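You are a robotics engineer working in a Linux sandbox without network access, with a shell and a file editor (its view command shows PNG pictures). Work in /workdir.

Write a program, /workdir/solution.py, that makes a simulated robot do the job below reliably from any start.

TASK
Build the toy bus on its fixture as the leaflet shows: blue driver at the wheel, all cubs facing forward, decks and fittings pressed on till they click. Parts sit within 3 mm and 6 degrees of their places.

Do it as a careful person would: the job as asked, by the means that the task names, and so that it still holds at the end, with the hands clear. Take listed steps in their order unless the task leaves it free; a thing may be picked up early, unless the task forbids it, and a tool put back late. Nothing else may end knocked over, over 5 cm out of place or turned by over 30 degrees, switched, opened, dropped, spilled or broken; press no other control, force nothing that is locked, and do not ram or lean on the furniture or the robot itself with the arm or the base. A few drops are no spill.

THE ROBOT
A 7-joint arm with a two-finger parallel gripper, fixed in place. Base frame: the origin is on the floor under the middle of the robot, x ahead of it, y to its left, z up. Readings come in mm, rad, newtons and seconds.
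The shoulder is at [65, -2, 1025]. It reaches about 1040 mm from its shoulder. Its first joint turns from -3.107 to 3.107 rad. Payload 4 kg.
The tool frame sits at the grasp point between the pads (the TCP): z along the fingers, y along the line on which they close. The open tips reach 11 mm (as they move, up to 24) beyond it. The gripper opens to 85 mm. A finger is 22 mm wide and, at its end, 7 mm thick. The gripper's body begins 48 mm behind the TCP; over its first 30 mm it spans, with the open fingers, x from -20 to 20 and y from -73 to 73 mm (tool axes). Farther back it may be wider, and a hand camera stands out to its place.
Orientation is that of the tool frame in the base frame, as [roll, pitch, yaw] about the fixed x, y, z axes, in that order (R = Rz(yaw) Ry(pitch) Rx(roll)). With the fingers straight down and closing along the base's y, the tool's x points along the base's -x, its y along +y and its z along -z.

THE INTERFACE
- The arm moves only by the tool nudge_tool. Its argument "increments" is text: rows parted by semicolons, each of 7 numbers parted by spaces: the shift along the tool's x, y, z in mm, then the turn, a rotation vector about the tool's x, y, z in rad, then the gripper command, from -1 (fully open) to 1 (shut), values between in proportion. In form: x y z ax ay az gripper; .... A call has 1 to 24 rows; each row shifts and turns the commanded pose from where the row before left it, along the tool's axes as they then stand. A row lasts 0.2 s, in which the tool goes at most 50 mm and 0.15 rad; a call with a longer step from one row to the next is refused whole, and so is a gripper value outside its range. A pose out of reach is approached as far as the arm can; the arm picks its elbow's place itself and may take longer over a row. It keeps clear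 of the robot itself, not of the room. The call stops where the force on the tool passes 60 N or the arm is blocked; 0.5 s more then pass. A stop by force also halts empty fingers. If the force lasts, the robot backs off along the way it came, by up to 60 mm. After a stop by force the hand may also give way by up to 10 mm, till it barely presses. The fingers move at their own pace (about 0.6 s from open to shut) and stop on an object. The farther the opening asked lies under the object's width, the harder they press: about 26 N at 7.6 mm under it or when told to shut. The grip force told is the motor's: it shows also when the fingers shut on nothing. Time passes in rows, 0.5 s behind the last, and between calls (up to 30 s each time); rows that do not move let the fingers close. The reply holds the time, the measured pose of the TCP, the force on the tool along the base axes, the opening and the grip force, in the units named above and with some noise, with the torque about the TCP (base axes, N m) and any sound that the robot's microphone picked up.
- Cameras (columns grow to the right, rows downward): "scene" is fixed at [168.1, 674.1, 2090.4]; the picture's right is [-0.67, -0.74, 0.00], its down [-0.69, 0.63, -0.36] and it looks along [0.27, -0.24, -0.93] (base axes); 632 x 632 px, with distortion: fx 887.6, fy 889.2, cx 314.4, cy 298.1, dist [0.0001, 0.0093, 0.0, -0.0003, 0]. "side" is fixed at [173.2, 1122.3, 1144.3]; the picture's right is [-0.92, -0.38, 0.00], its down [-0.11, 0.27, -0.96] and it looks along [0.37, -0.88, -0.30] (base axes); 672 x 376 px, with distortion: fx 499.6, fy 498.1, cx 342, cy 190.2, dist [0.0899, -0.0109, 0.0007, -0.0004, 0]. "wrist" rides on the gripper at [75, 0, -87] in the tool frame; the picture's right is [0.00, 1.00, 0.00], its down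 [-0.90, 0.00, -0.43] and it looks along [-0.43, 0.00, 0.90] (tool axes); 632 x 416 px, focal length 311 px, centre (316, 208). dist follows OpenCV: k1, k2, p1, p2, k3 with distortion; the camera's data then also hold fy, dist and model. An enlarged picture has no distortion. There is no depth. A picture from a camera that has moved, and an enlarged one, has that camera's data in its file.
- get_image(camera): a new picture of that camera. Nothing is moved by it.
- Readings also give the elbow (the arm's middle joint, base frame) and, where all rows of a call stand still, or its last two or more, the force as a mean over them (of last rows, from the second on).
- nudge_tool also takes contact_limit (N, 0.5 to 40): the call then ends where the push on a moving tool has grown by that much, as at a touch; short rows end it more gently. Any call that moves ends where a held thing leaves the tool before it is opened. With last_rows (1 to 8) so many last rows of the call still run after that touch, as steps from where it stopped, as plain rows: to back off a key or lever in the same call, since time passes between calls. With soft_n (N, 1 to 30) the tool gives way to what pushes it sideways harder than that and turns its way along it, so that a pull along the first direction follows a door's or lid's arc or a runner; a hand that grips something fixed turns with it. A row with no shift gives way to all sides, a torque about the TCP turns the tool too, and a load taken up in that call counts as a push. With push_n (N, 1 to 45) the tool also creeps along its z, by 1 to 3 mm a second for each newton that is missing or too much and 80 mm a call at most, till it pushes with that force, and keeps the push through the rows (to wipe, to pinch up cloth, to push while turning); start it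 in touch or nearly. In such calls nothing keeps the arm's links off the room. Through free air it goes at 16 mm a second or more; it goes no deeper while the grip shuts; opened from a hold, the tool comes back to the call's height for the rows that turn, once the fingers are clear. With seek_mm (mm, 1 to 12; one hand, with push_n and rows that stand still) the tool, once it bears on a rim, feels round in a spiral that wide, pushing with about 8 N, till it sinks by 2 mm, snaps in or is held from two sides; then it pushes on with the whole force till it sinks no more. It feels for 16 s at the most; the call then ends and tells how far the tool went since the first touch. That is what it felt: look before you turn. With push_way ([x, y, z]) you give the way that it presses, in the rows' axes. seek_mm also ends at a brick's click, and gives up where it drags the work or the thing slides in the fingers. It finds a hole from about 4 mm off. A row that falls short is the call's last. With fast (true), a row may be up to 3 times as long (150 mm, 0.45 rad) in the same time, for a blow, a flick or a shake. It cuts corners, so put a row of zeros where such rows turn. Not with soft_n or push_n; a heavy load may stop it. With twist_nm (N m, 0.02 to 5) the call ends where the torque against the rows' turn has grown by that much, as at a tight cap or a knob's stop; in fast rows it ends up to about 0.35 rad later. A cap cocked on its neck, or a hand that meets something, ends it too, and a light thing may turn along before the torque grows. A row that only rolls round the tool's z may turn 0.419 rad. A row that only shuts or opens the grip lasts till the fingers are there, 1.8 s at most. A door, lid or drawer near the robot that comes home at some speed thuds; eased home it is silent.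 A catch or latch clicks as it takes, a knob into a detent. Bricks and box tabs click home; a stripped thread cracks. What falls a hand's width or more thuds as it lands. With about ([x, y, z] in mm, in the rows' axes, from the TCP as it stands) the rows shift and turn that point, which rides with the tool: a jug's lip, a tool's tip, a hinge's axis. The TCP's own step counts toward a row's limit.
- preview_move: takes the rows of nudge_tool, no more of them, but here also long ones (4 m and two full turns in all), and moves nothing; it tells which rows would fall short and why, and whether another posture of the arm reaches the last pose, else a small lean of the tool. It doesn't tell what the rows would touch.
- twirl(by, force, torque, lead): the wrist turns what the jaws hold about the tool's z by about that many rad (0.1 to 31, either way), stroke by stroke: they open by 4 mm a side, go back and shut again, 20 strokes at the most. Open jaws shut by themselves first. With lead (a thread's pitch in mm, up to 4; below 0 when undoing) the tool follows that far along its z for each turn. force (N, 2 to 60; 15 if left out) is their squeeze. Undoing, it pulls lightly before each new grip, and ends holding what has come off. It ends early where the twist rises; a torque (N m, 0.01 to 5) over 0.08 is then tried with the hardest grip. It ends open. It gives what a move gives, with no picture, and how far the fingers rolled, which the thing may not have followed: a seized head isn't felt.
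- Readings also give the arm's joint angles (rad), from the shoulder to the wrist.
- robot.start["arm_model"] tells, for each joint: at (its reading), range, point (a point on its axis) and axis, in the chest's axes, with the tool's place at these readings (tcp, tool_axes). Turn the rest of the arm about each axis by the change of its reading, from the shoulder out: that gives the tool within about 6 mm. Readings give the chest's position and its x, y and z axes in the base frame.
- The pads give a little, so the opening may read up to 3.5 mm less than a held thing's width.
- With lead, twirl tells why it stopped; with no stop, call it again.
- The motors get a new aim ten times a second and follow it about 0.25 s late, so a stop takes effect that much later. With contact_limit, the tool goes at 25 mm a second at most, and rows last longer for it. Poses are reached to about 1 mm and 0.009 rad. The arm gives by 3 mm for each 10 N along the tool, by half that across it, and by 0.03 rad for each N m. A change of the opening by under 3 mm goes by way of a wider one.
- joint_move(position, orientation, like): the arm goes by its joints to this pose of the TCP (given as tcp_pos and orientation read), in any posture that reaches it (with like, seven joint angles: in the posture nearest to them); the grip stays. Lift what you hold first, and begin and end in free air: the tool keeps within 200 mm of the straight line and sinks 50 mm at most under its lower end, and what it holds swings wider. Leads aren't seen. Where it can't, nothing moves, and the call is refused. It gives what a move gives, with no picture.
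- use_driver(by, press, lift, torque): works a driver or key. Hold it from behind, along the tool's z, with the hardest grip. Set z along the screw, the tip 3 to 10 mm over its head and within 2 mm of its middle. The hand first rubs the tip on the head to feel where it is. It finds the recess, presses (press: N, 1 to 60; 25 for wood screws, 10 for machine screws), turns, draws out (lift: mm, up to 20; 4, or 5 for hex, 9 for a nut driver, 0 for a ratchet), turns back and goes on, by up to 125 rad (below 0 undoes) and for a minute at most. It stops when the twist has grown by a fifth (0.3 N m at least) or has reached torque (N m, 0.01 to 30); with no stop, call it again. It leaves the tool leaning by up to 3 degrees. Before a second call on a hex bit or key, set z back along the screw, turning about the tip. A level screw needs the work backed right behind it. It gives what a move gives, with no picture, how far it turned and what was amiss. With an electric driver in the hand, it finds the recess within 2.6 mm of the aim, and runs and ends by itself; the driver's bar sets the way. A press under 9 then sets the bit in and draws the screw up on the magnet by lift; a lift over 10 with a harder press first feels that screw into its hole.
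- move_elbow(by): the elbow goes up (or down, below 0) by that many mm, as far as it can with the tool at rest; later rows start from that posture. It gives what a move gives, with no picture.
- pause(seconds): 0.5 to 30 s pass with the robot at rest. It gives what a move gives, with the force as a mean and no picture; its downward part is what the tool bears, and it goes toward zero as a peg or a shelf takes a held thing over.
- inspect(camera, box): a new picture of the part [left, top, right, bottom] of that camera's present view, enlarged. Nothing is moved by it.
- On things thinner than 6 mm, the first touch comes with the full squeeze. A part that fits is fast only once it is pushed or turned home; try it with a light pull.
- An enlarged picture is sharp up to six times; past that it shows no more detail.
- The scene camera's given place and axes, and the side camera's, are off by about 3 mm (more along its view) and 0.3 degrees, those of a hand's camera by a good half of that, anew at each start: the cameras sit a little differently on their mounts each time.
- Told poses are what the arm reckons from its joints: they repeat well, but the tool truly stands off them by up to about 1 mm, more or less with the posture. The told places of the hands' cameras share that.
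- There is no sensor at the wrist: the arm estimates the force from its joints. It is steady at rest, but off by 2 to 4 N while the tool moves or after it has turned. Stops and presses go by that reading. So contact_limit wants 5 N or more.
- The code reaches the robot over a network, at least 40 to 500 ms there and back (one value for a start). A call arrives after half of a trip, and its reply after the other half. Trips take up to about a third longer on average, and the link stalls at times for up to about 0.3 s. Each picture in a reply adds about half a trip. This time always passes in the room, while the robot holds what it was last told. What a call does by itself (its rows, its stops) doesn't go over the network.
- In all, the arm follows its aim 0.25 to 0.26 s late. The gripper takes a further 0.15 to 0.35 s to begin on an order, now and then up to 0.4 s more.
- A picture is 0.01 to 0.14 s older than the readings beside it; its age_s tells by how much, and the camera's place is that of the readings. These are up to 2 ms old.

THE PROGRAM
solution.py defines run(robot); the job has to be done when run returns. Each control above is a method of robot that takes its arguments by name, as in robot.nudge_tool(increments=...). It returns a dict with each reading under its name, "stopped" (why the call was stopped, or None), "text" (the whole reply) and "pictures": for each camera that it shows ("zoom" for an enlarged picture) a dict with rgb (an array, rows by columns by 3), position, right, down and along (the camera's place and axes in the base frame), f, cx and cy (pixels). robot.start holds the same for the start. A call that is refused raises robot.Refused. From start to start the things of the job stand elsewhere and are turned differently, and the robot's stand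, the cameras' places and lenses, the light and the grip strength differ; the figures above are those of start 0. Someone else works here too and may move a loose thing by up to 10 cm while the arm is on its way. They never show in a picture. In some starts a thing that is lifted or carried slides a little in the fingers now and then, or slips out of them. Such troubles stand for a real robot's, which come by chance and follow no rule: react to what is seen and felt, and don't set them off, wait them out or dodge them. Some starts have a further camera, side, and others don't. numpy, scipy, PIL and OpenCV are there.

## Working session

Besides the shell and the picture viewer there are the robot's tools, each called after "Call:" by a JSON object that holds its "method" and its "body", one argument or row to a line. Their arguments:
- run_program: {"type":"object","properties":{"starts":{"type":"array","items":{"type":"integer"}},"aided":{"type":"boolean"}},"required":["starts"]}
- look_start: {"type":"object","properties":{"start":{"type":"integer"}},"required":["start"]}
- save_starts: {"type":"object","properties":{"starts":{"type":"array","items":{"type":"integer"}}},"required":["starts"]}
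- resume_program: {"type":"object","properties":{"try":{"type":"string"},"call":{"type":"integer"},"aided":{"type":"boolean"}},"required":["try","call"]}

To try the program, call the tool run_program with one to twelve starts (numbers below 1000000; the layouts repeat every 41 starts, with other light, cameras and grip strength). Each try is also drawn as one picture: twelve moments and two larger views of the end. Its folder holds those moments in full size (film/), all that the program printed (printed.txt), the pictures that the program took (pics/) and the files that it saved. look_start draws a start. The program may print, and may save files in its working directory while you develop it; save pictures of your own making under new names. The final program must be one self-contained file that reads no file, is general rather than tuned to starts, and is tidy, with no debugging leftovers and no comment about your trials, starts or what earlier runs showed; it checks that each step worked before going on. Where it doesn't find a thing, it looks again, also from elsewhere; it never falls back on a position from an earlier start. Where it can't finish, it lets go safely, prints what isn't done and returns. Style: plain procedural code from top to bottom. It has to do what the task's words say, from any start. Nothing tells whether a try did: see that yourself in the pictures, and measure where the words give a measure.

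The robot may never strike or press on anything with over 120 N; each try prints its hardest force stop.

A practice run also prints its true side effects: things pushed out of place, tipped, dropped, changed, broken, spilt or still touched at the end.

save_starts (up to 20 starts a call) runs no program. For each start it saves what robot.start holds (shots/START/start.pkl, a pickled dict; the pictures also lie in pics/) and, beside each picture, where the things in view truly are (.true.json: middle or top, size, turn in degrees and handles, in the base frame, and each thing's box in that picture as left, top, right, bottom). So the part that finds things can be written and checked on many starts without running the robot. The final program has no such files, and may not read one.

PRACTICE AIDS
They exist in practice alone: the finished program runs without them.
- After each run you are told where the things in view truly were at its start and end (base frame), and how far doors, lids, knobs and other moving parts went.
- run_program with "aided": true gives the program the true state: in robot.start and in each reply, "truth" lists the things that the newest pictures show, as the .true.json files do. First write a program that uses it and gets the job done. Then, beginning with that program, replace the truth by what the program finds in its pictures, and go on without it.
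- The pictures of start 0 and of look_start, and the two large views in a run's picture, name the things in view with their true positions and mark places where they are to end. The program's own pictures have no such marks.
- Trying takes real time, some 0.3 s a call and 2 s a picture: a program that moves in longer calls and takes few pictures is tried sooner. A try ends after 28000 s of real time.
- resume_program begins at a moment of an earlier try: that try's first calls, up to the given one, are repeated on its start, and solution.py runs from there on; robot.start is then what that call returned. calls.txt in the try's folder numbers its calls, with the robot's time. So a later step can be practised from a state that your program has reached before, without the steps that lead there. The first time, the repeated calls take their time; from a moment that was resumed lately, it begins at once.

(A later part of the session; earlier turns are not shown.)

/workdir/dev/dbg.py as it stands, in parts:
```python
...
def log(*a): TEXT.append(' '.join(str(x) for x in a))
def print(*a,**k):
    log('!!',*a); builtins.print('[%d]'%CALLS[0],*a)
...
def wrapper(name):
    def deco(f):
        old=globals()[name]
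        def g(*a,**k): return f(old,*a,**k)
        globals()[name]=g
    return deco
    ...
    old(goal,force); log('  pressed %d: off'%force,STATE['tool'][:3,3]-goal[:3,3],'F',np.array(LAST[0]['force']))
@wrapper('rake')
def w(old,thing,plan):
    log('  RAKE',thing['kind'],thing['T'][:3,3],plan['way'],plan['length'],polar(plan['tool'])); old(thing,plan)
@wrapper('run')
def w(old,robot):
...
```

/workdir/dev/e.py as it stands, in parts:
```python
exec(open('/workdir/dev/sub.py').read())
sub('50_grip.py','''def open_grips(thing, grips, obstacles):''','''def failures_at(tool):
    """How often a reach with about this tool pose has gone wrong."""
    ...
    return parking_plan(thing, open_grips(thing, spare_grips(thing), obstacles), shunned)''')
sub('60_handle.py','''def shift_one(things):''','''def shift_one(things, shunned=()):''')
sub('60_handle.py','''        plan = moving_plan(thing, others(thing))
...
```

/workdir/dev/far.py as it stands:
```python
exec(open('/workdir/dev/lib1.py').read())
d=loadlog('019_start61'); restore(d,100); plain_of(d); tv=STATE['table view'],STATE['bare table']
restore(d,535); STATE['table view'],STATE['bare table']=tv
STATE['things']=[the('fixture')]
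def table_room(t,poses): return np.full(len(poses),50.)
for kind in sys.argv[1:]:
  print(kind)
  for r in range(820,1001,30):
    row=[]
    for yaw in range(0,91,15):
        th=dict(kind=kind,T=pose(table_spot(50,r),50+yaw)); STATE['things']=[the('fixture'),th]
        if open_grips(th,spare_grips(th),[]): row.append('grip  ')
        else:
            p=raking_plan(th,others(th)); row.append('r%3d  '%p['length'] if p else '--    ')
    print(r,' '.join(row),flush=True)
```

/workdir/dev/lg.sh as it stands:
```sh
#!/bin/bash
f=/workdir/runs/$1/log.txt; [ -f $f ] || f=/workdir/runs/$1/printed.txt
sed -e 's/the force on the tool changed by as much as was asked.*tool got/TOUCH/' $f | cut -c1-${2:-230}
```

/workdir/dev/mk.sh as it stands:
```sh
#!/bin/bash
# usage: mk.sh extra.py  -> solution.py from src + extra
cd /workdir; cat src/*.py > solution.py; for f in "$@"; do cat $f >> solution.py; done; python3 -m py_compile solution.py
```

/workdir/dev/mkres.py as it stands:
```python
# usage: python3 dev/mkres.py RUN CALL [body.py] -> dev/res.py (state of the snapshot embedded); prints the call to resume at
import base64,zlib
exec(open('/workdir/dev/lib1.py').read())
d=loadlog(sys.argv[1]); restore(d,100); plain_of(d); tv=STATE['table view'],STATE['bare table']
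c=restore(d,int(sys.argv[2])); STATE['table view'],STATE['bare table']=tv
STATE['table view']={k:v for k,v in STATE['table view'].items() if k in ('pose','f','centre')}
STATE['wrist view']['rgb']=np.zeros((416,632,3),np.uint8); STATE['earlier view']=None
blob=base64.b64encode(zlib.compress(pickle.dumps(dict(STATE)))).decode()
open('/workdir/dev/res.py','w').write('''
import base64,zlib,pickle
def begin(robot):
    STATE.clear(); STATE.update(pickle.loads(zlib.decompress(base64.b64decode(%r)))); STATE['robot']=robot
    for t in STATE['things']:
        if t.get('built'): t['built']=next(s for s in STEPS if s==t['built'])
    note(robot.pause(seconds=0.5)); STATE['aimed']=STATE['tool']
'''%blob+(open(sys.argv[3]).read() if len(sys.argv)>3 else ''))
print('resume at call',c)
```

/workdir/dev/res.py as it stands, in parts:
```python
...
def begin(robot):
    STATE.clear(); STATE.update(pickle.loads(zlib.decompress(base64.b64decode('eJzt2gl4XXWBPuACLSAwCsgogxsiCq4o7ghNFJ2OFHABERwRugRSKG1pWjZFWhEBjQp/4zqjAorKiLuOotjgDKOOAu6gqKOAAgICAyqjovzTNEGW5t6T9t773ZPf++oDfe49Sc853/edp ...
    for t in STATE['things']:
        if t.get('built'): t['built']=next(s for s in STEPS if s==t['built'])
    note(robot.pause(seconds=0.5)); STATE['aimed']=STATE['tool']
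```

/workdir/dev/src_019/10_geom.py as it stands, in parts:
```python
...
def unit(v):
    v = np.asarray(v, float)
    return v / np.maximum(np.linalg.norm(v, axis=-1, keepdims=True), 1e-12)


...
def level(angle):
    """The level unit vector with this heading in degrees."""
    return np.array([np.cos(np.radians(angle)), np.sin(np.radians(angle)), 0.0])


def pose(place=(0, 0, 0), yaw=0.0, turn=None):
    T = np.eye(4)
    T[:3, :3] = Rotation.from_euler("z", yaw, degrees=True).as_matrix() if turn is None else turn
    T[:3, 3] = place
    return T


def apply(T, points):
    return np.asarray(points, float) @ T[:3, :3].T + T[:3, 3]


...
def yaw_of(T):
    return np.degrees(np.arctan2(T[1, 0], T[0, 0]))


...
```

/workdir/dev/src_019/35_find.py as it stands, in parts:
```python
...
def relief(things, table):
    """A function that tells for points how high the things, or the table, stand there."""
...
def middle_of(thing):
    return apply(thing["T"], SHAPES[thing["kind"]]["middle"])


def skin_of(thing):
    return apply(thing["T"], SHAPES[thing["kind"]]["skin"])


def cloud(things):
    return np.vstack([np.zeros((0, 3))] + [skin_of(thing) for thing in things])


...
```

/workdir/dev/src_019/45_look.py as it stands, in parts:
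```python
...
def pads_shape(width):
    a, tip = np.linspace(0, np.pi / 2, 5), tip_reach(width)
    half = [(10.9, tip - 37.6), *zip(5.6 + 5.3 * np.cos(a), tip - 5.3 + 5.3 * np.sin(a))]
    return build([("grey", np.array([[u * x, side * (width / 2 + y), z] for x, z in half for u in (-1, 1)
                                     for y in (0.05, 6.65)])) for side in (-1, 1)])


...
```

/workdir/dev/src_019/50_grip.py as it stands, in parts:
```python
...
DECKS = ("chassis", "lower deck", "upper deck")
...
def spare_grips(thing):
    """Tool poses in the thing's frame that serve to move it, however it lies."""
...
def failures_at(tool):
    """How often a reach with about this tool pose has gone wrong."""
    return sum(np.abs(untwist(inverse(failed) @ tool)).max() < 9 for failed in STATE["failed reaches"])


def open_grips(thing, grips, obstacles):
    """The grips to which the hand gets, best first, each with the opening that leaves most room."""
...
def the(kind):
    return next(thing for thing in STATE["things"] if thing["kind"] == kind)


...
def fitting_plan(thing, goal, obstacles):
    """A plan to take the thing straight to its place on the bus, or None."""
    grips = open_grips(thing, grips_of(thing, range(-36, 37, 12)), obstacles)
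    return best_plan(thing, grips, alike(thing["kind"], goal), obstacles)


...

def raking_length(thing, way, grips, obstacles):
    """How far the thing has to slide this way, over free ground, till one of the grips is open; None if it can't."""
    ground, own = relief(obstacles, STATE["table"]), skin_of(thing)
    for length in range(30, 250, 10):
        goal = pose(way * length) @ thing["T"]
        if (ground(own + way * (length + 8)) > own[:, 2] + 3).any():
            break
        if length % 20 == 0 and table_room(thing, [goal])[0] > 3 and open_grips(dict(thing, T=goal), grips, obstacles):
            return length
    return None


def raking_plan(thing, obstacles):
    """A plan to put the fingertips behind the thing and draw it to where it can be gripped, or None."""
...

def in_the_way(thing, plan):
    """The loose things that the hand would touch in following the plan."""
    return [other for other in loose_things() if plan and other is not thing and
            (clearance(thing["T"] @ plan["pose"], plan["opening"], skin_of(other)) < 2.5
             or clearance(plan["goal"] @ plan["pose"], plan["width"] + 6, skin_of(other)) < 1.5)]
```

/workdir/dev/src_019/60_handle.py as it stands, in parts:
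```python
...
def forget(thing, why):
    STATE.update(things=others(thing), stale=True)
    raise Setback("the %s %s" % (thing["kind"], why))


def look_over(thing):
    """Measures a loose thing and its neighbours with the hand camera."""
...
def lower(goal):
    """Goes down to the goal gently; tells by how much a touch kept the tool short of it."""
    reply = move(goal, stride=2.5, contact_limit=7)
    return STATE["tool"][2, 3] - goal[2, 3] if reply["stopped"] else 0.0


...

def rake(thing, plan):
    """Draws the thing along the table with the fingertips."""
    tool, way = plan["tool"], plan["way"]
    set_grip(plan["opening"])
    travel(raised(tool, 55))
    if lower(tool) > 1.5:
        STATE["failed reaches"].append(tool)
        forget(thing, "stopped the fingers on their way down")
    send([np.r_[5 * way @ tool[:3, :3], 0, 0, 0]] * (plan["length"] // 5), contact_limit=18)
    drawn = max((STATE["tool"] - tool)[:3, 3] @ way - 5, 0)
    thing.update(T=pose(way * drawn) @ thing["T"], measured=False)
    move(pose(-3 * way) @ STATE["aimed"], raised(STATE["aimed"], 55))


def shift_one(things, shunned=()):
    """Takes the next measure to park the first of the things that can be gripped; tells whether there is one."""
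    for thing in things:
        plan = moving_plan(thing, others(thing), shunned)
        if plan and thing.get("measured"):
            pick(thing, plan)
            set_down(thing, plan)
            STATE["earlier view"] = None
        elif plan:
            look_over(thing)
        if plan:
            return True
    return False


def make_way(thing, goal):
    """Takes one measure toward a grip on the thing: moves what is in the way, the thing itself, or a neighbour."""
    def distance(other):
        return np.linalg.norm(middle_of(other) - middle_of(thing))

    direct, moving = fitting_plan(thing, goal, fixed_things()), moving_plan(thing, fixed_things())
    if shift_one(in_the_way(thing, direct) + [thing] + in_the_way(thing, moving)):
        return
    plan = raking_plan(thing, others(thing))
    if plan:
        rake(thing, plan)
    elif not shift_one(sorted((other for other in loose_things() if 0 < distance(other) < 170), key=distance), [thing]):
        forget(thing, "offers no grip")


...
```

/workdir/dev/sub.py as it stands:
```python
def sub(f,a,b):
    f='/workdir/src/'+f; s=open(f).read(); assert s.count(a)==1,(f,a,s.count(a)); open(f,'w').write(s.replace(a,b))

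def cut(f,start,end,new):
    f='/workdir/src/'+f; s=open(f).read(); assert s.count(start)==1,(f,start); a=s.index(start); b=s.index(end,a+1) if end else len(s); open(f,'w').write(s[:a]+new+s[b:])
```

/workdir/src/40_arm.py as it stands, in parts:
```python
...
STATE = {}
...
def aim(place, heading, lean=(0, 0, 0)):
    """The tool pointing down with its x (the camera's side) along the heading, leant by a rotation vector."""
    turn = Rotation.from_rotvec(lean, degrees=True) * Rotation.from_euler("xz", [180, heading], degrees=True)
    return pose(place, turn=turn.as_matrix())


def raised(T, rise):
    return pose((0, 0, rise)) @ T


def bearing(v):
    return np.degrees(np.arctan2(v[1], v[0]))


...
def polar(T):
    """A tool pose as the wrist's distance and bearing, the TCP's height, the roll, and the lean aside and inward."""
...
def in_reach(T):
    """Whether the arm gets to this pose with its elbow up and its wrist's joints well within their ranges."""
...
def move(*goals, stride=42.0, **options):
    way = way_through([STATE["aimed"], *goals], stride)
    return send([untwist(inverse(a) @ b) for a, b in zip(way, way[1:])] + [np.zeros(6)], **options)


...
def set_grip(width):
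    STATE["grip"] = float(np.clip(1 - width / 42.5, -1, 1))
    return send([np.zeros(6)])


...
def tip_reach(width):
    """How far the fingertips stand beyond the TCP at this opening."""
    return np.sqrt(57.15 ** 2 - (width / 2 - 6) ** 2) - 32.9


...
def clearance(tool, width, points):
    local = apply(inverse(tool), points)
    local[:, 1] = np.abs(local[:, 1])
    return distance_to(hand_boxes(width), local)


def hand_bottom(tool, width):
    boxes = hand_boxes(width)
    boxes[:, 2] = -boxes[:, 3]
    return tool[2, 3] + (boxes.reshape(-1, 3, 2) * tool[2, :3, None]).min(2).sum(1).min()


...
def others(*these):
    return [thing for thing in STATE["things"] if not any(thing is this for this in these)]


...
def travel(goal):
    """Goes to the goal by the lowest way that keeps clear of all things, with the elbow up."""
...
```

View /workdir/dev/m1.png

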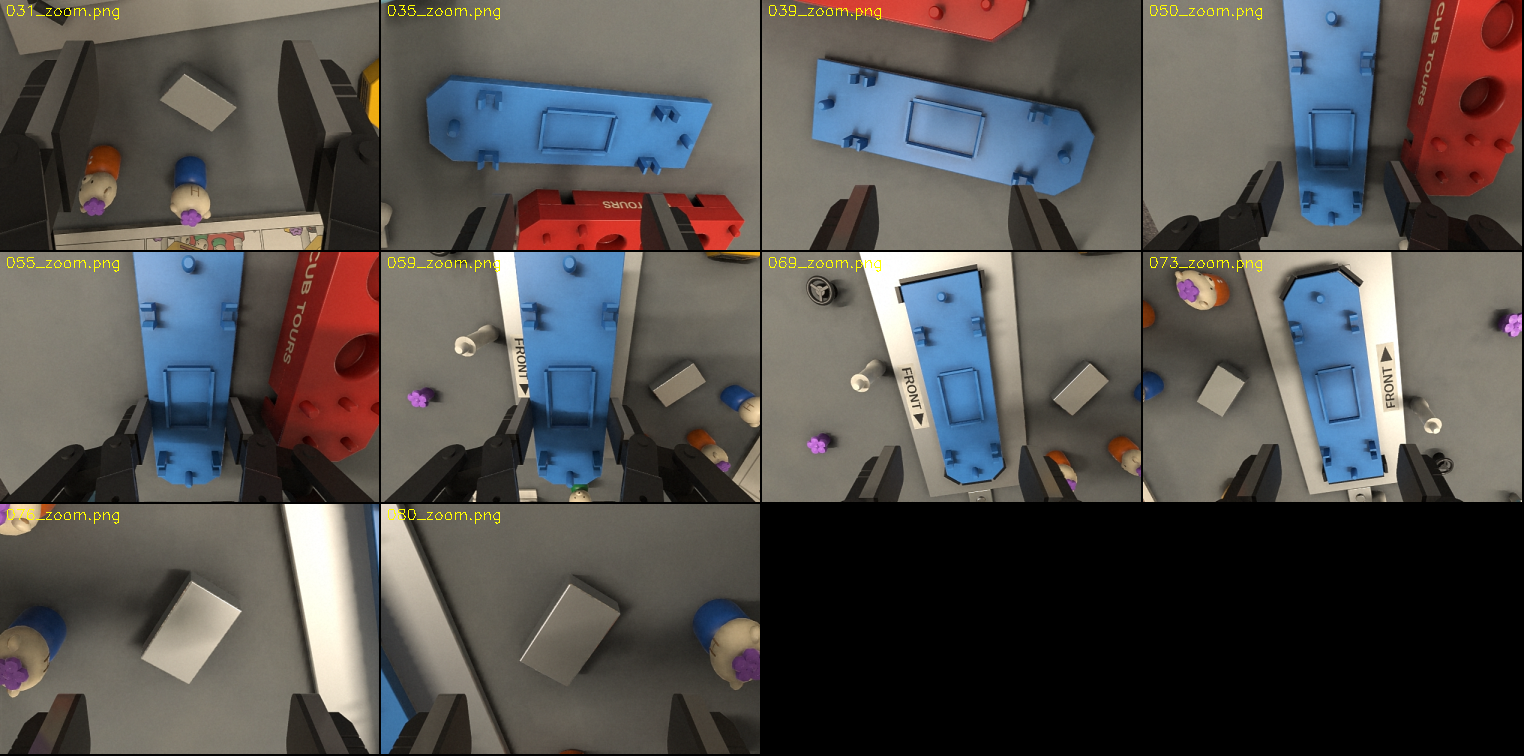

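```bash
cd /workdir; python3 - <<'E'
exec(open('/workdir/dev/sub.py').read())
cut('50_grip.py','def raking_length(','def in_the_way(','''def ways_to_slide(thing, obstacles):
    """The headings along which the thing can slide over free ground to where a grip is open, with the lengths."""
    ground, own = relief(obstacles, STATE["table"]), skin_of(thing)
    grips, inward = sorted(spare_grips(thing), key=lambda grip: grip["cost"]), STATE["shoulder"] - middle_of(thing)
    for heading in sorted(yaw_of(thing["T"]) + np.arange(0, 360, 15), key=lambda heading: -level(heading) @ inward):
        for length in range(30, 250, 10):
            moved = dict(thing, T=pose(level(heading) * length) @ thing["T"])
            if (ground(own + level(heading) * (length + 8)) > own[:, 2] + 3).any():
                break
            if length % 20 == 0 and table_room(thing, [moved["T"]])[0] > 3 \\
                    and open_grips(moved, grips[:20] + grips[20::12], obstacles):
                yield heading, length + 10
                break


def raking_paths(thing, heading, length):
    """Tool paths that put the shut fingertips behind the thing and draw it along."""
    way, own = level(heading), skin_of(thing)
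    floor = max(own[:, 2].min(), STATE["table"])
    for roll, aside, tilt in itertools.product((180, 0, 90, 270), (0, 20, -20, 40, -40), (12, 0, 24, -15, 36, -30, 48)):
        tool = aim(middle_of(thing), heading + roll, level(heading + 90) * tilt + way * aside) @ pose((0, 0, -tip_reach(0)))
        tool = raised(tool, floor + 2 - hand_bottom(tool, 0))
        if tool[2, 3] < floor + 32 and in_reach(pose(-way * 20) @ tool):
            tools = (pose(-way * back) @ tool for back in range(10, 150, 3))
            for tool in itertools.islice((T for T in tools if clearance(T, 0, own) > 4), 1):
                yield [pose(way * step) @ tool for step in range(0, length + 1, 5)]


def dragging_paths(thing, heading, length):
    """Tool paths that press the shut fingertips on top of a deck and draw it along, leaning no more than they must."""
    own = skin_of(thing)
    for along, roll in itertools.product((0, -22, 22, -42, 42), (0, 180)):
        spot, path = middle_of(thing) + along * thing["T"][:3, 0], []
        top = own[np.linalg.norm((own - spot)[:, :2], axis=1) < 16, 2].max()
        for step in range(0, length + 1, 5):
            place = spot + level(heading) * step
            outward = bearing(place - STATE["shoulder"])
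            tools = (aim(place, outward + roll, level(outward - 90) * lean) @ pose((0, 0, -tip_reach(0))) for lean in range(55))
            tools = (raised(T, top - 1.5 - hand_bottom(T, 0)) for T in tools)
            path.append(next((T for T in tools if in_reach(T) and in_reach(raised(T, 55))), None))
        if all(T is not None for T in path):
            yield path


def sliding_plan(thing, obstacles):
    """A tool path that slides the thing to where it can be gripped, or None."""
    points, paths = cloud(obstacles)[::2], dragging_paths if thing["kind"] in DECKS else raking_paths
    for heading, length in ways_to_slide(thing, obstacles):
        for path in paths(thing, heading, length):
            if not failures_at(path[0]) and all(in_reach(T) and clearance(T, 0, points) > 2 for T in [raised(path[0], 55), *path[::2]]):
                return path
    return None


''')
cut('60_handle.py','def rake(','def shift_one(','''def slide(thing, path):
    """Draws the thing along the table with the fingertips."""
    set_grip(0)
    travel(raised(path[0], 55))
    STATE["failed reaches"].append(path[0])
    if lower(path[0]) > 4:
        forget(thing, "stopped the fingers on their way down")
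    move(*path, stride=5, contact_limit=20)
    drawn = apply(STATE["tool"], (0, 0, tip_reach(0))) - apply(path[0], (0, 0, tip_reach(0)))
    thing.update(T=pose(drawn * [1, 1, 0]) @ thing["T"], measured=False)
    move(pose(-3 * unit(drawn)) @ STATE["aimed"], raised(STATE["aimed"], 55))


''')
sub('60_handle.py','''    plan = raking_plan(thing, others(thing))
    if plan:
        rake(thing, plan)
''','''    path = sliding_plan(thing, others(thing))
    if path:
        slide(thing, path)
''')
s=open('/workdir/dev/dbg.py').read()
a=s.index("@wrapper('rake')"); b=s.index("@wrapper('run')")
s=s[:a]+'''@wrapper('slide')
def w(old,thing,path):
    log('  SLIDE',thing['kind'],thing['T'][:3,3],polar(path[0]),polar(path[-1]),len(path)); old(thing,path); log('  slid to',thing['T'][:3,3])
'''+s[b:]
open('/workdir/dev/dbg.py','w').write(s)
s=open('/workdir/dev/far.py').read()
s=s.replace("p=raking_plan(th,others(th)); row.append('r%3d  '%p['length'] if p else '--    ')","p=sliding_plan(th,others(th)); row.append('r%3d  '%(5*len(p)) if p else '--    ')")
open('/workdir/dev/far.py','w').write(s)
E
dev/mk.sh; head -5 dev/p0.py; time python3 dev/far.py "upper deck" "lower deck" chassis
```

```text
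import sys,time,pickle,glob,json
for f in sorted(glob.glob('/workdir/src/*.py')): exec(open(f).read())
np.set_printoptions(precision=2,suppress=True,linewidth=160)
sys.path.insert(0,'/workdir/dev')
from sheet import sheet
upper deck
820 grip   grip   grip   grip   r 55   r115   r135  
850 grip   grip   grip   grip   r 75   r135   r175  
880 grip   grip   grip   grip   r 95   r155   r215  
910 grip   grip   grip   r 55   r135   r195   r235  
940 grip   grip   grip   r 95   r155   r215   --    
970 grip   grip   r 75   r115   r195   r255   --    
1000 grip   grip   r 95   r155   --     --     --    
lower deck
820 grip   grip   grip   grip   r 55   r115   r135  
850 grip   grip   grip   grip   r 75   r135   r175  
880 grip   grip   grip   grip   r 95   r155   r215  
910 grip   grip   grip   r 55   r135   r195   r235  
940 grip   grip   grip   r 75   r155   r215   --    
970 grip   grip   r 55   r115   r195   r255   --    
1000 grip   grip   r 75   r135   r215   --     --    
chassis
820 grip   grip   grip   grip   r 55   r115   r135  
850 grip   grip   grip   grip   r 75   r135   r175  
880 grip   grip   grip   grip   r 95   r155   r215  
910 grip   grip   grip   r 75   r135   r195   r235  
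940 grip   grip   grip   r 95   r155   r215   --    
970 grip   grip   r 75   r135   r195   r255   --    
1000 grip   grip   r 95   r155   --     --     --    
real	1m8.951s
user	1m8.878s
sys	0m0.340s
```

```bash
cd /workdir; python3 dev/mkres.py 019_start61 538; dev/mk.sh dev/res.py dev/dbg.py
```

```text
resume at call 538
```

Call:
{"method": "resume_program", "body": {
  "try": "019_start61",
  "call": 538
}}

```text
start 61: the program ran to its end; ended at 1500 s after 183 calls; force stops 0; side effects: none; picture: runs/022_start61/film.png
truly, at the start (base frame, mm): bus chassis middle [453.0, 589.0, 750.0], turned -88.0 degrees; ballast weight middle [648.0, 325.0, 746.0], turned 42.0 degrees; wheel set middle [465.0, 136.0, 763.0], turned -90.0 degrees; wheel set middle [465.0, 74.0, 763.0], turned -90.0 degrees; windscreen middle [384.0, 506.0, 755.0], turned 25.0 degrees; blue driver cub middle [710.0, 310.0, 761.0], turned 64.0 degrees; green passenger cub middle [562.0, 189.0, 761.0], turned -174.0 degrees; green passenger cub middle [583.0, 118.0, 761.0], turned 10.0 degrees; orange passenger cub middle [690.0, 256.0, 761.0], turned -59.0 degrees; orange passenger cub middle [636.0, 187.0, 761.0], turned -137.0 degrees; orange passenger cub middle [628.0, 251.0, 761.0], turned -65.0 degrees; lower deck middle [533.0, 646.0, 759.0], turned -89.0 degrees; steering wheel middle [467.0, 432.0, 748.0], turned -106.0 degrees; deck pillar middle [531.0, 471.0, 765.0], turned 24.0 degrees; deck pillar middle [484.0, 370.0, 765.0], turned 49.0 degrees; deck pillar middle [533.0, -35.0, 765.0], turned -158.0 degrees
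truly, at the end (base frame, mm): bus chassis middle [551.0, 340.0, 766.0], turned -90.0 degrees; ballast weight middle [551.0, 340.0, 770.0], turned 90.0 degrees; wheel set middle [550.0, 392.0, 771.0], turned -90.0 degrees; wheel set middle [551.0, 289.0, 771.0], turned -90.0 degrees; windscreen middle [384.0, 506.0, 755.0], turned 25.0 degrees; blue driver cub middle [551.0, 322.0, 803.0], turned -1.0 degrees; green passenger cub middle [551.0, 392.0, 803.0], turned 0.0 degrees; green passenger cub middle [551.0, 357.0, 803.0], turned -1.0 degrees; orange passenger cub middle [690.0, 256.0, 761.0], turned -59.0 degrees; orange passenger cub middle [636.0, 187.0, 761.0], turned -137.0 degrees; orange passenger cub middle [676.0, 80.0, 761.0], turned -114.0 degrees; lower deck middle [551.0, 340.0, 783.0], turned -90.0 degrees; steering wheel middle [551.0, 299.0, 802.0], turned 150.0 degrees; deck pillar middle [570.0, 416.0, 819.0], turned 7.0 degrees; deck pillar middle [532.0, 416.0, 819.0], turned 130.0 degrees; deck pillar middle [570.0, 296.0, 819.0], turned -111.0 degrees
[75] Setback: the upper deck offers no grip
[89] STOCK call 76 - 89 lacking {} gone ['cub'] new ['upper deck [689, 600, 757] 0.74 LEAN 180', 'cub [687, 221, 751] 0.58 LEAN 86']
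[138] Setback: the upper deck offers no grip
[151] STOCK call 139 - 151 lacking {} gone [] new ['upper deck [689, 600, 757] 0.74 LEAN 180']
[158] Setback: the upper deck offers no grip
[172] STOCK call 159 - 172 lacking {} gone [] new ['upper deck [689, 600, 757] 0.74 LEAN 180']
[179] Setback: the upper deck offers no grip
[183] Not done: upper deck, windscreen, cub, cub, cub
[183] END pics 60 t=1500 cpu 190
```

```bash
cd /workdir; dev/lg.sh 022_start61 260 | grep -v move_elbow | head -50
```

```text
    [1] pause  tcp [672.5 574.4 835.6] w 18.0 [ 0.84  1.19  0.35  0.64 -0.4   0.87 -1.42]
STEP 15 ('upper deck', None, 'lower deck', (-16, 0, 72)) call 1 t=962 cpu 1
  SLIDE upper deck [704.86 605.5  741.2 ] [707.62  43.38 781.76   0.    -0.   -33.  ] [701.78  43.19 781.8    0.    -0.   -17.  ] 19
  slid to [641.13 540.87 741.2 ]
  fit[11] look_over upper deck a=0.02 d= [ 3.83  6.07  0.01  0.   -0.    9.77]
  fit[11] FREE look_over upper deck a=0.81 d= [62.06 63.09 -0.46  0.42 -0.27 -0.08]
     lean 1 bottom -0.2
  fit[11] look_over upper deck a=0.77 d= [62.02 62.98 -0.39  0.   -0.   -0.04]
  SLIDE upper deck [703.15 603.85 740.81] [703.77  44.61 781.49   0.    -0.   -31.  ] [699.21  44.56 781.27   0.    -0.   -15.  ] 19
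  slid to [638.92 540.63 740.81]
  fit[22] look_over upper deck a=0.02 d= [ 4.82  6.05  0.    0.   -0.    7.31]
  fit[22] FREE look_over upper deck a=0.81 d= [64.93 63.62 -0.65  0.58 -0.39 -0.07]
     lean 1 bottom -0.9
  fit[22] look_over upper deck a=0.68 d= [64.46 62.88  0.06 -0.    0.    0.04]
  SLIDE upper deck [703.39 603.5  740.86] [707.31  42.16 781.28   0.    -0.   -35.  ] [700.13  41.84 781.57   0.    -0.   -19.  ] 19
  slid to [640.08 539.03 740.86]
  fit[32] look_over upper deck a=0.02 d= [4.98 5.06 0.   0.   0.   9.45]
  fit[32] FREE look_over upper deck a=0.82 d= [63.52 65.32 -0.53  0.54 -0.34 -0.09]
     lean 1 bottom -0.7
  fit[32] look_over upper deck a=0.70 d= [63.2  64.89 -0.07  0.   -0.   -0.12]
  SLIDE upper deck [703.28 603.92 740.79] [704.08  45.75 781.56   0.    -0.   -29.  ] [700.73  45.84 781.09   0.    -0.   -13.  ] 19
  slid to [639.14 540.82 740.79]
  fit[42] look_over upper deck a=0.10 d= [ 5.31  5.5   0.01  0.   -0.    8.63]
  fit[42] FREE look_over upper deck a=0.79 d= [49.84 58.1   1.05 -0.24  0.02  8.79]
     lean 0 bottom 1.2
  fit[42] look_over upper deck a=0.76 d= [50.01 58.46  0.36 -0.    0.    8.77]
  SLIDE upper deck [689.15 599.28 741.15] [706.85  43.8  781.88   0.    -0.   -30.  ] [704.28  44.1  781.94   0.    -0.   -21.  ] 11
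  slid to [650.55 567.79 741.15]
  fit[53] look_over upper deck a=0.05 d= [ 0.78 -2.49  0.    0.   -0.    0.34]
  fit[53] FREE look_over upper deck a=0.82 d= [38.01 30.81  0.68 -0.15 -0.1  -0.06]
     lean 0 bottom 1.1
  fit[53] look_over upper deck a=0.80 d= [38.25 31.17  0.03  0.   -0.   -0.01]
  SLIDE upper deck [688.8  598.96 741.19] [702.59  44.92 781.98   0.    -0.   -28.  ] [700.88  45.3  781.9    0.    -0.   -19.  ] 11
  slid to [649.11 567.82 741.19]
  fit[64] look_over upper deck a=0.05 d= [  -1.06   -2.09    0.01   -0.      0.   -179.38]
  fit[64] FREE look_over upper deck a=0.84 d= [39.6  31.17  0.42  0.01 -0.19 -0.08]
     lean 0 bottom 0.8
  fit[64] look_over upper deck a=0.80 d= [39.72 31.31  0.15 -0.   -0.    0.03]
  SLIDE upper deck [688.83 599.13 741.34] [700.7   45.98 782.17   0.    -0.   -26.  ] [699.8   46.43 781.94   0.    -0.   -17.  ] 11
  slid to [650.67 568.35 741.34]
  fit[75] look_over upper deck a=0.05 d= [ 3.25 -3.57  0.02  0.   -0.   -0.16]
  fit[75] FREE look_over upper deck a=0.85 d= [37.97 30.31  0.3  -0.06 -0.21 -0.2 ]
     lean 0 bottom 0.8
  fit[75] look_over upper deck a=0.79 d= [38.08 30.45  0.04 -0.   -0.   -0.1 ]
!! Setback: the upper deck offers no grip
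!! STOCK call 76 - 89 lacking {} gone ['cub'] new ['upper deck [689, 600, 757] 0.74 LEAN 180', 'cub [687, 221, 751] 0.58 LEAN 86']
  fit[95] look_over cub a=0.38 d= [  0.21  -0.55   0.   -54.25  25.28  -4.61]
  fit[95] FREE look_over cub a=0.66 d= [  0.04  -0.55  -0.17 -51.12  29.31  -3.25]
     lean 91 bottom -0.3
  SHIFT cub [687.56 220.75 752.03] yaw -115.6 lean 91 tilt 8 w 42.1 54.1 room 5.8 to [676.57 103.02 751.36] lean 89 {'blue': 0.0, 'green': 0.0, 'orange': 1.83}
```

```bash
cd /workdir; python3 - <<'E'
exec(open('/workdir/dev/sub.py').read())
sub('50_grip.py','''    own = skin_of(thing)
    for along, roll''','''    own, pads = skin_of(thing), pads_shape(0)["corners"]
    for along, roll''')
sub('50_grip.py','''top - 1.5 - hand_bottom(T, 0))''','''top - 2.5 - apply(T, pads)[:, 2].min())''')
sub('60_handle.py','''lower(path[0]) > 4:''','''lower(path[0]) > 5:''')
E
cat > dev/t.py <<'E'
def run(robot):
    begin(robot)
    for k in range(2):
        th=the('upper deck')
        if fitting_plan(th,the('lower deck')['T']@pose((-16,0,72)),others(th)): print('grip ok'); break
        path=sliding_plan(th,others(th))
        slide(th,path); print('F',LAST[0]['force'])
        look_over(th)
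E
dev/mk.sh dev/res.py dev/t.py dev/dbg.py
```

```text
(no output)
```

Call:
{"method": "resume_program", "body": {
  "try": "019_start61",
  "call": 538
}}

```text
start 61: the program ran to its end; ended at 1013 s after 22 calls; force stops 0; side effects: none; picture: runs/023_start61/film.png
truly, at the start (base frame, mm): bus chassis middle [453.0, 589.0, 750.0], turned -88.0 degrees; ballast weight middle [648.0, 325.0, 746.0], turned 42.0 degrees; wheel set middle [465.0, 136.0, 763.0], turned -90.0 degrees; wheel set middle [465.0, 74.0, 763.0], turned -90.0 degrees; windscreen middle [384.0, 506.0, 755.0], turned 25.0 degrees; blue driver cub middle [710.0, 310.0, 761.0], turned 64.0 degrees; green passenger cub middle [562.0, 189.0, 761.0], turned -174.0 degrees; green passenger cub middle [583.0, 118.0, 761.0], turned 10.0 degrees; orange passenger cub middle [690.0, 256.0, 761.0], turned -59.0 degrees; orange passenger cub middle [636.0, 187.0, 761.0], turned -137.0 degrees; orange passenger cub middle [628.0, 251.0, 761.0], turned -65.0 degrees; lower deck middle [533.0, 646.0, 759.0], turned -89.0 degrees; steering wheel middle [467.0, 432.0, 748.0], turned -106.0 degrees; deck pillar middle [531.0, 471.0, 765.0], turned 24.0 degrees; deck pillar middle [484.0, 370.0, 765.0], turned 49.0 degrees; deck pillar middle [533.0, -35.0, 765.0], turned -158.0 degrees
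truly, at the end (base frame, mm): bus chassis middle [551.0, 340.0, 766.0], turned -90.0 degrees; wheel set middle [550.0, 392.0, 771.0], turned -90.0 degrees; wheel set middle [551.0, 289.0, 771.0], turned -90.0 degrees; windscreen middle [384.0, 506.0, 755.0], turned 25.0 degrees; blue driver cub middle [551.0, 322.0, 803.0], turned -1.0 degrees; green passenger cub middle [551.0, 392.0, 803.0], turned 0.0 degrees; green passenger cub middle [551.0, 357.0, 803.0], turned -1.0 degrees; orange passenger cub middle [690.0, 256.0, 761.0], turned -59.0 degrees; orange passenger cub middle [636.0, 187.0, 761.0], turned -137.0 degrees; orange passenger cub middle [706.0, 211.0, 751.0], turned -117.0 degrees; lower deck middle [551.0, 340.0, 783.0], turned -90.0 degrees; steering wheel middle [551.0, 299.0, 802.0], turned 150.0 degrees; deck pillar middle [570.0, 416.0, 819.0], turned 7.0 degrees; deck pillar middle [532.0, 416.0, 819.0], turned 130.0 degrees; deck pillar middle [570.0, 296.0, 819.0], turned -111.0 degrees; deck pillar middle [532.0, 296.0, 819.0], turned -12.0 degrees
[6] F [-1.5, -0.5, 1.4]
[17] F [0.8, 0.5, 0.3]
[22] END pics 4 t=1012 cpu 3
```

```bash
cd /workdir; dev/lg.sh 023_start61 260 | grep -v move_elbow | head -50
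```

```text
    [1] pause  tcp [672.5 574.4 835.6] w 18.0 [ 0.84  1.19  0.35  0.64 -0.4   0.87 -1.42]
  SLIDE upper deck [704.86 605.5  741.2 ] [707.62  43.38 778.59   0.    -0.   -33.  ] [701.78  43.19 779.43   0.    -0.   -17.  ] 19
  slid to [641.37 541.83 741.2 ]
!! F [-1.5, -0.5, 1.4]
  fit[11] look_over upper deck a=0.79 d= [ 5.6  -1.65  0.34 -0.   -0.    7.39]
  SLIDE upper deck [646.97 540.18 741.54] [699.29  42.83 779.78   0.    -0.   -18.  ] [700.4   43.19 779.56   0.    -0.    -9.  ] 11
  slid to [607.66 509.16 741.54]
!! F [0.8, 0.5, 0.3]
  fit[22] look_over upper deck a=0.80 d= [ 5.11 -1.32 -0.1  -0.   -0.    4.17]
!! END pics 4 t=1012 cpu 3
```

```bash
cd /workdir; dev/lg.sh 019_start53 250 | grep -v move_elbow | grep -n -B6 -A14 -E "!!" | cut -c1-250 | head -150
```

```text
80-  fit[261] check_fit cub a=0.59 d= [-0.51  0.87  0.92  0.16 -0.03 -0.88]
81-STEP 7 ('cub', 'green', 'lower deck', (-17, 0, 18)) call 261 t=519 cpu 54
82-  fit[268] look_over cub a=0.36 d= [-0.1   0.01  0.07  0.   -0.    0.74]
83-  fit[268] FREE look_over cub a=0.58 d= [-0.56  0.54  1.69 -0.07 -0.24  1.52]
84-     lean 0 bottom 1.7
85-  fit[268] look_over cub a=0.33 d= [-0.31  0.31  0.37 -0.   -0.    0.24]
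86:!! Setback: the cub isn't where it was
87:!! STOCK call 269 - 281 lacking {} gone [] new ['cub [746, 207, 740] 0.67']
88-  fit[287] look_over cub a=0.34 d= [ 0.31  0.3   0.05  0.   -0.    1.31]
89-  fit[287] FREE look_over cub a=0.59 d= [-0.44  0.55  1.59 -0.04 -0.08  0.62]
90-     lean 0 bottom 1.4
91-  fit[287] look_over cub a=0.41 d= [-0.43  0.73  0.59 -0.    0.    0.12]
92-  pick cub [745.32 207.62 740.4 ] yaw 119.6 lean 0 tilt 24 w 25.2 37.2 room 5.7 to [600.37 306.8  782.31] lean 0 {'blue': 0.0, 'green': 1.54, 'orange': 0.0}
93-  fit[296] reach_for cub a=0.68 d= [ 0.08  0.14  0.   -0.   -0.    0.09]
94-  fit[300] in_hand cub a=0.66 d= [-0.93 -0.09  0.68  0.    0.25 -0.  ]
95-  held w=25.2 f=22.0
96-  fit[304] in_hand cub a=0.69 d= [-0.07 -0.01  0.09  0.   -0.05 -0.  ]
97-    [306]  stopped in row 18: TOUCH tcp [600.4 302.2 823.1] w 25.2 
98-  pressed 9: off [0.03 0.46 0.29] F [-1.7  1.8  0.8]
99-  fit[314] check_fit cub a=0.58 d= [ 0.02 -0.31  0.77  0.4   0.04  0.38]
100-STEP 8 ('cub', 'blue', 'lower deck', (18, 0, 18)) call 314 t=673 cpu 118
101-  fit[320] look_over cub a=0.39 d= [-0.23 -0.01  0.12 -0.   -0.   -1.65]
--
128-  fit[384] look_over flower a=0.40 d= [-0.45  0.14  0.32  0.    0.   71.34]
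129-  pick flower [445.51 418.71 740.43] yaw 112.2 lean 0 tilt 0 w 17.7 29.7 room 5.9 to [600.21 220.03 809.51] lean 0 
130-  fit[393] reach_for flower a=0.56 d= [-0.23 -0.6   0.    0.   -0.    0.01]
131-  fit[397] in_hand flower a=0.61 d= [ 1.12 -0.05 -0.01 -0.    0.38 -0.  ]
132-  held w=17.2 f=21.9
133-    [399]  stopped in row 11: the held thing left the tool; the commanded pose is now the measured one tcp [595.5 231.3 872.4] w 2.8 [ 0.38  0.8  -0.05  1.23  0.04  1.12 -0.05]
134:!! Setback: the arm was stopped in row 11: the held thing left the tool; the commanded pose is now the measured one
135-RECOVER call 400 holding False 2.8
136:!! STOCK call 401 - 412 lacking {} gone [] new ['flower [520, 346, 740] 0.85']
137- check_bus call 412
138-  fit[418] check_fit lower deck a=0.46 d= [-0.24  0.61  0.15 -0.39  0.74  0.13]
139-  fit[424] check_bus cub a=0.51 d= [ 0.19 -0.83  1.61 -0.23  0.16  0.04]
140-  fit[424] check_bus cub a=0.51 d= [ 0.02 -0.52  1.72  0.71  0.13  1.14]
141-  fit[424] check_bus cub a=0.50 d= [ 0.3  -0.77  1.97  0.1  -0.82  1.14]
142-  fit[430] look_over flower a=0.34 d= [-0.08 -0.9   0.03  0.    0.   -0.79]
143-  fit[430] FREE look_over flower a=0.59 d= [-0.43 -0.34  1.49 -0.08 -0.5  -0.64]
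144-     lean 1 bottom 1.2
145-  fit[430] look_over flower a=0.31 d= [-0.54 -0.13  0.47 -0.   -0.   -0.91]
146:!! Setback: the flower isn't where it was
147:!! STOCK call 431 - 444 lacking {} gone [] new ['flower [520, 346, 740] 0.84']
148-  fit[450] look_over flower a=0.34 d= [ 0.23 -0.45  0.02 -0.    0.   -0.77]
149-  fit[450] FREE look_over flower a=0.56 d= [-0.34 -0.22  1.44 -0.68  0.2  -0.97]
150-     lean 1 bottom 1.2
151-  fit[450] look_over flower a=0.32 d= [-0.63 -0.67  0.47 -0.   -0.   67.03]
152:!! Setback: the flower isn't where it was
153:!! STOCK call 451 - 464 lacking {} gone [] new ['flower [520, 346, 740] 0.85']
154-  fit[471] look_over flower a=0.33 d= [ 0.16 -0.4   0.06 -0.   -0.   -0.47]
155-  fit[471] FREE look_over flower a=0.61 d= [-0.67 -0.87  1.24 -0.27  0.01 71.72]
156-     lean 0 bottom 1.0
157-  fit[471] look_over flower a=0.38 d= [-0.59 -0.85  0.52 -0.   -0.   71.38]
158-  pick flower [519.49 345.69 740.43] yaw 88.3 lean 0 tilt 0 w 17.7 29.7 room 5.9 to [600.21 220.03 809.51] lean 0 
159-  fit[480] reach_for flower a=0.54 d= [-0.48  0.06  0.    0.   -0.    0.04]
160-  fit[484] in_hand flower a=0.60 d= [ 0.76 -0.11 -0.34 -0.    0.26 -0.  ]
161-  held w=17.2 f=21.8
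162-  fit[487] in_hand flower a=0.62 d= [-0.44  0.02  0.71  0.    0.76 -0.  ]
163-    [491]  heard: snap | stopped in row 16: TOUCH tcp [600.1 220.  841.6] w 17.2 
164-  pressed 9: off [-0.18 -0.12  0.12] F [-1.1  0.7  2.3]
165-  fit[498] check_fit flower a=0.56 d= [-0.05  0.13  0.56  0.53 -0.29 -0.35]
166-STEP 11 ('pillar', None, 'lower deck', (-76, -19, 30)) call 498 t=1072 cpu 201
167-  fit[505] look_over pillar a=0.37 d= [ 0.07  0.29  0.1   0.   -0.   -6.83]
--
289- check_bus call 845
290-  fit[852] check_fit upper deck a=0.70 d= [0.62 0.02 0.5  0.06 0.52 0.02]
291-  fit[858] check_bus cub a=0.49 d= [ 0.18  0.25  1.19  1.75 -0.12 -1.39]
292-  fit[858] check_bus cub a=0.47 d= [ 0.75 -0.32  2.25 -0.02 -1.48 -0.09]
293-  fit[858] check_bus cub a=0.49 d= [-0.32 -0.34  1.93  0.17  1.12 -0.46]
294-  fit[858] check_bus windscreen a=0.66 d= [ 1.19  0.08  0.92 -1.72 -0.21  0.27]
295:!! The bus is built.
296:!! END pics 256 t=1858 cpu 308
```

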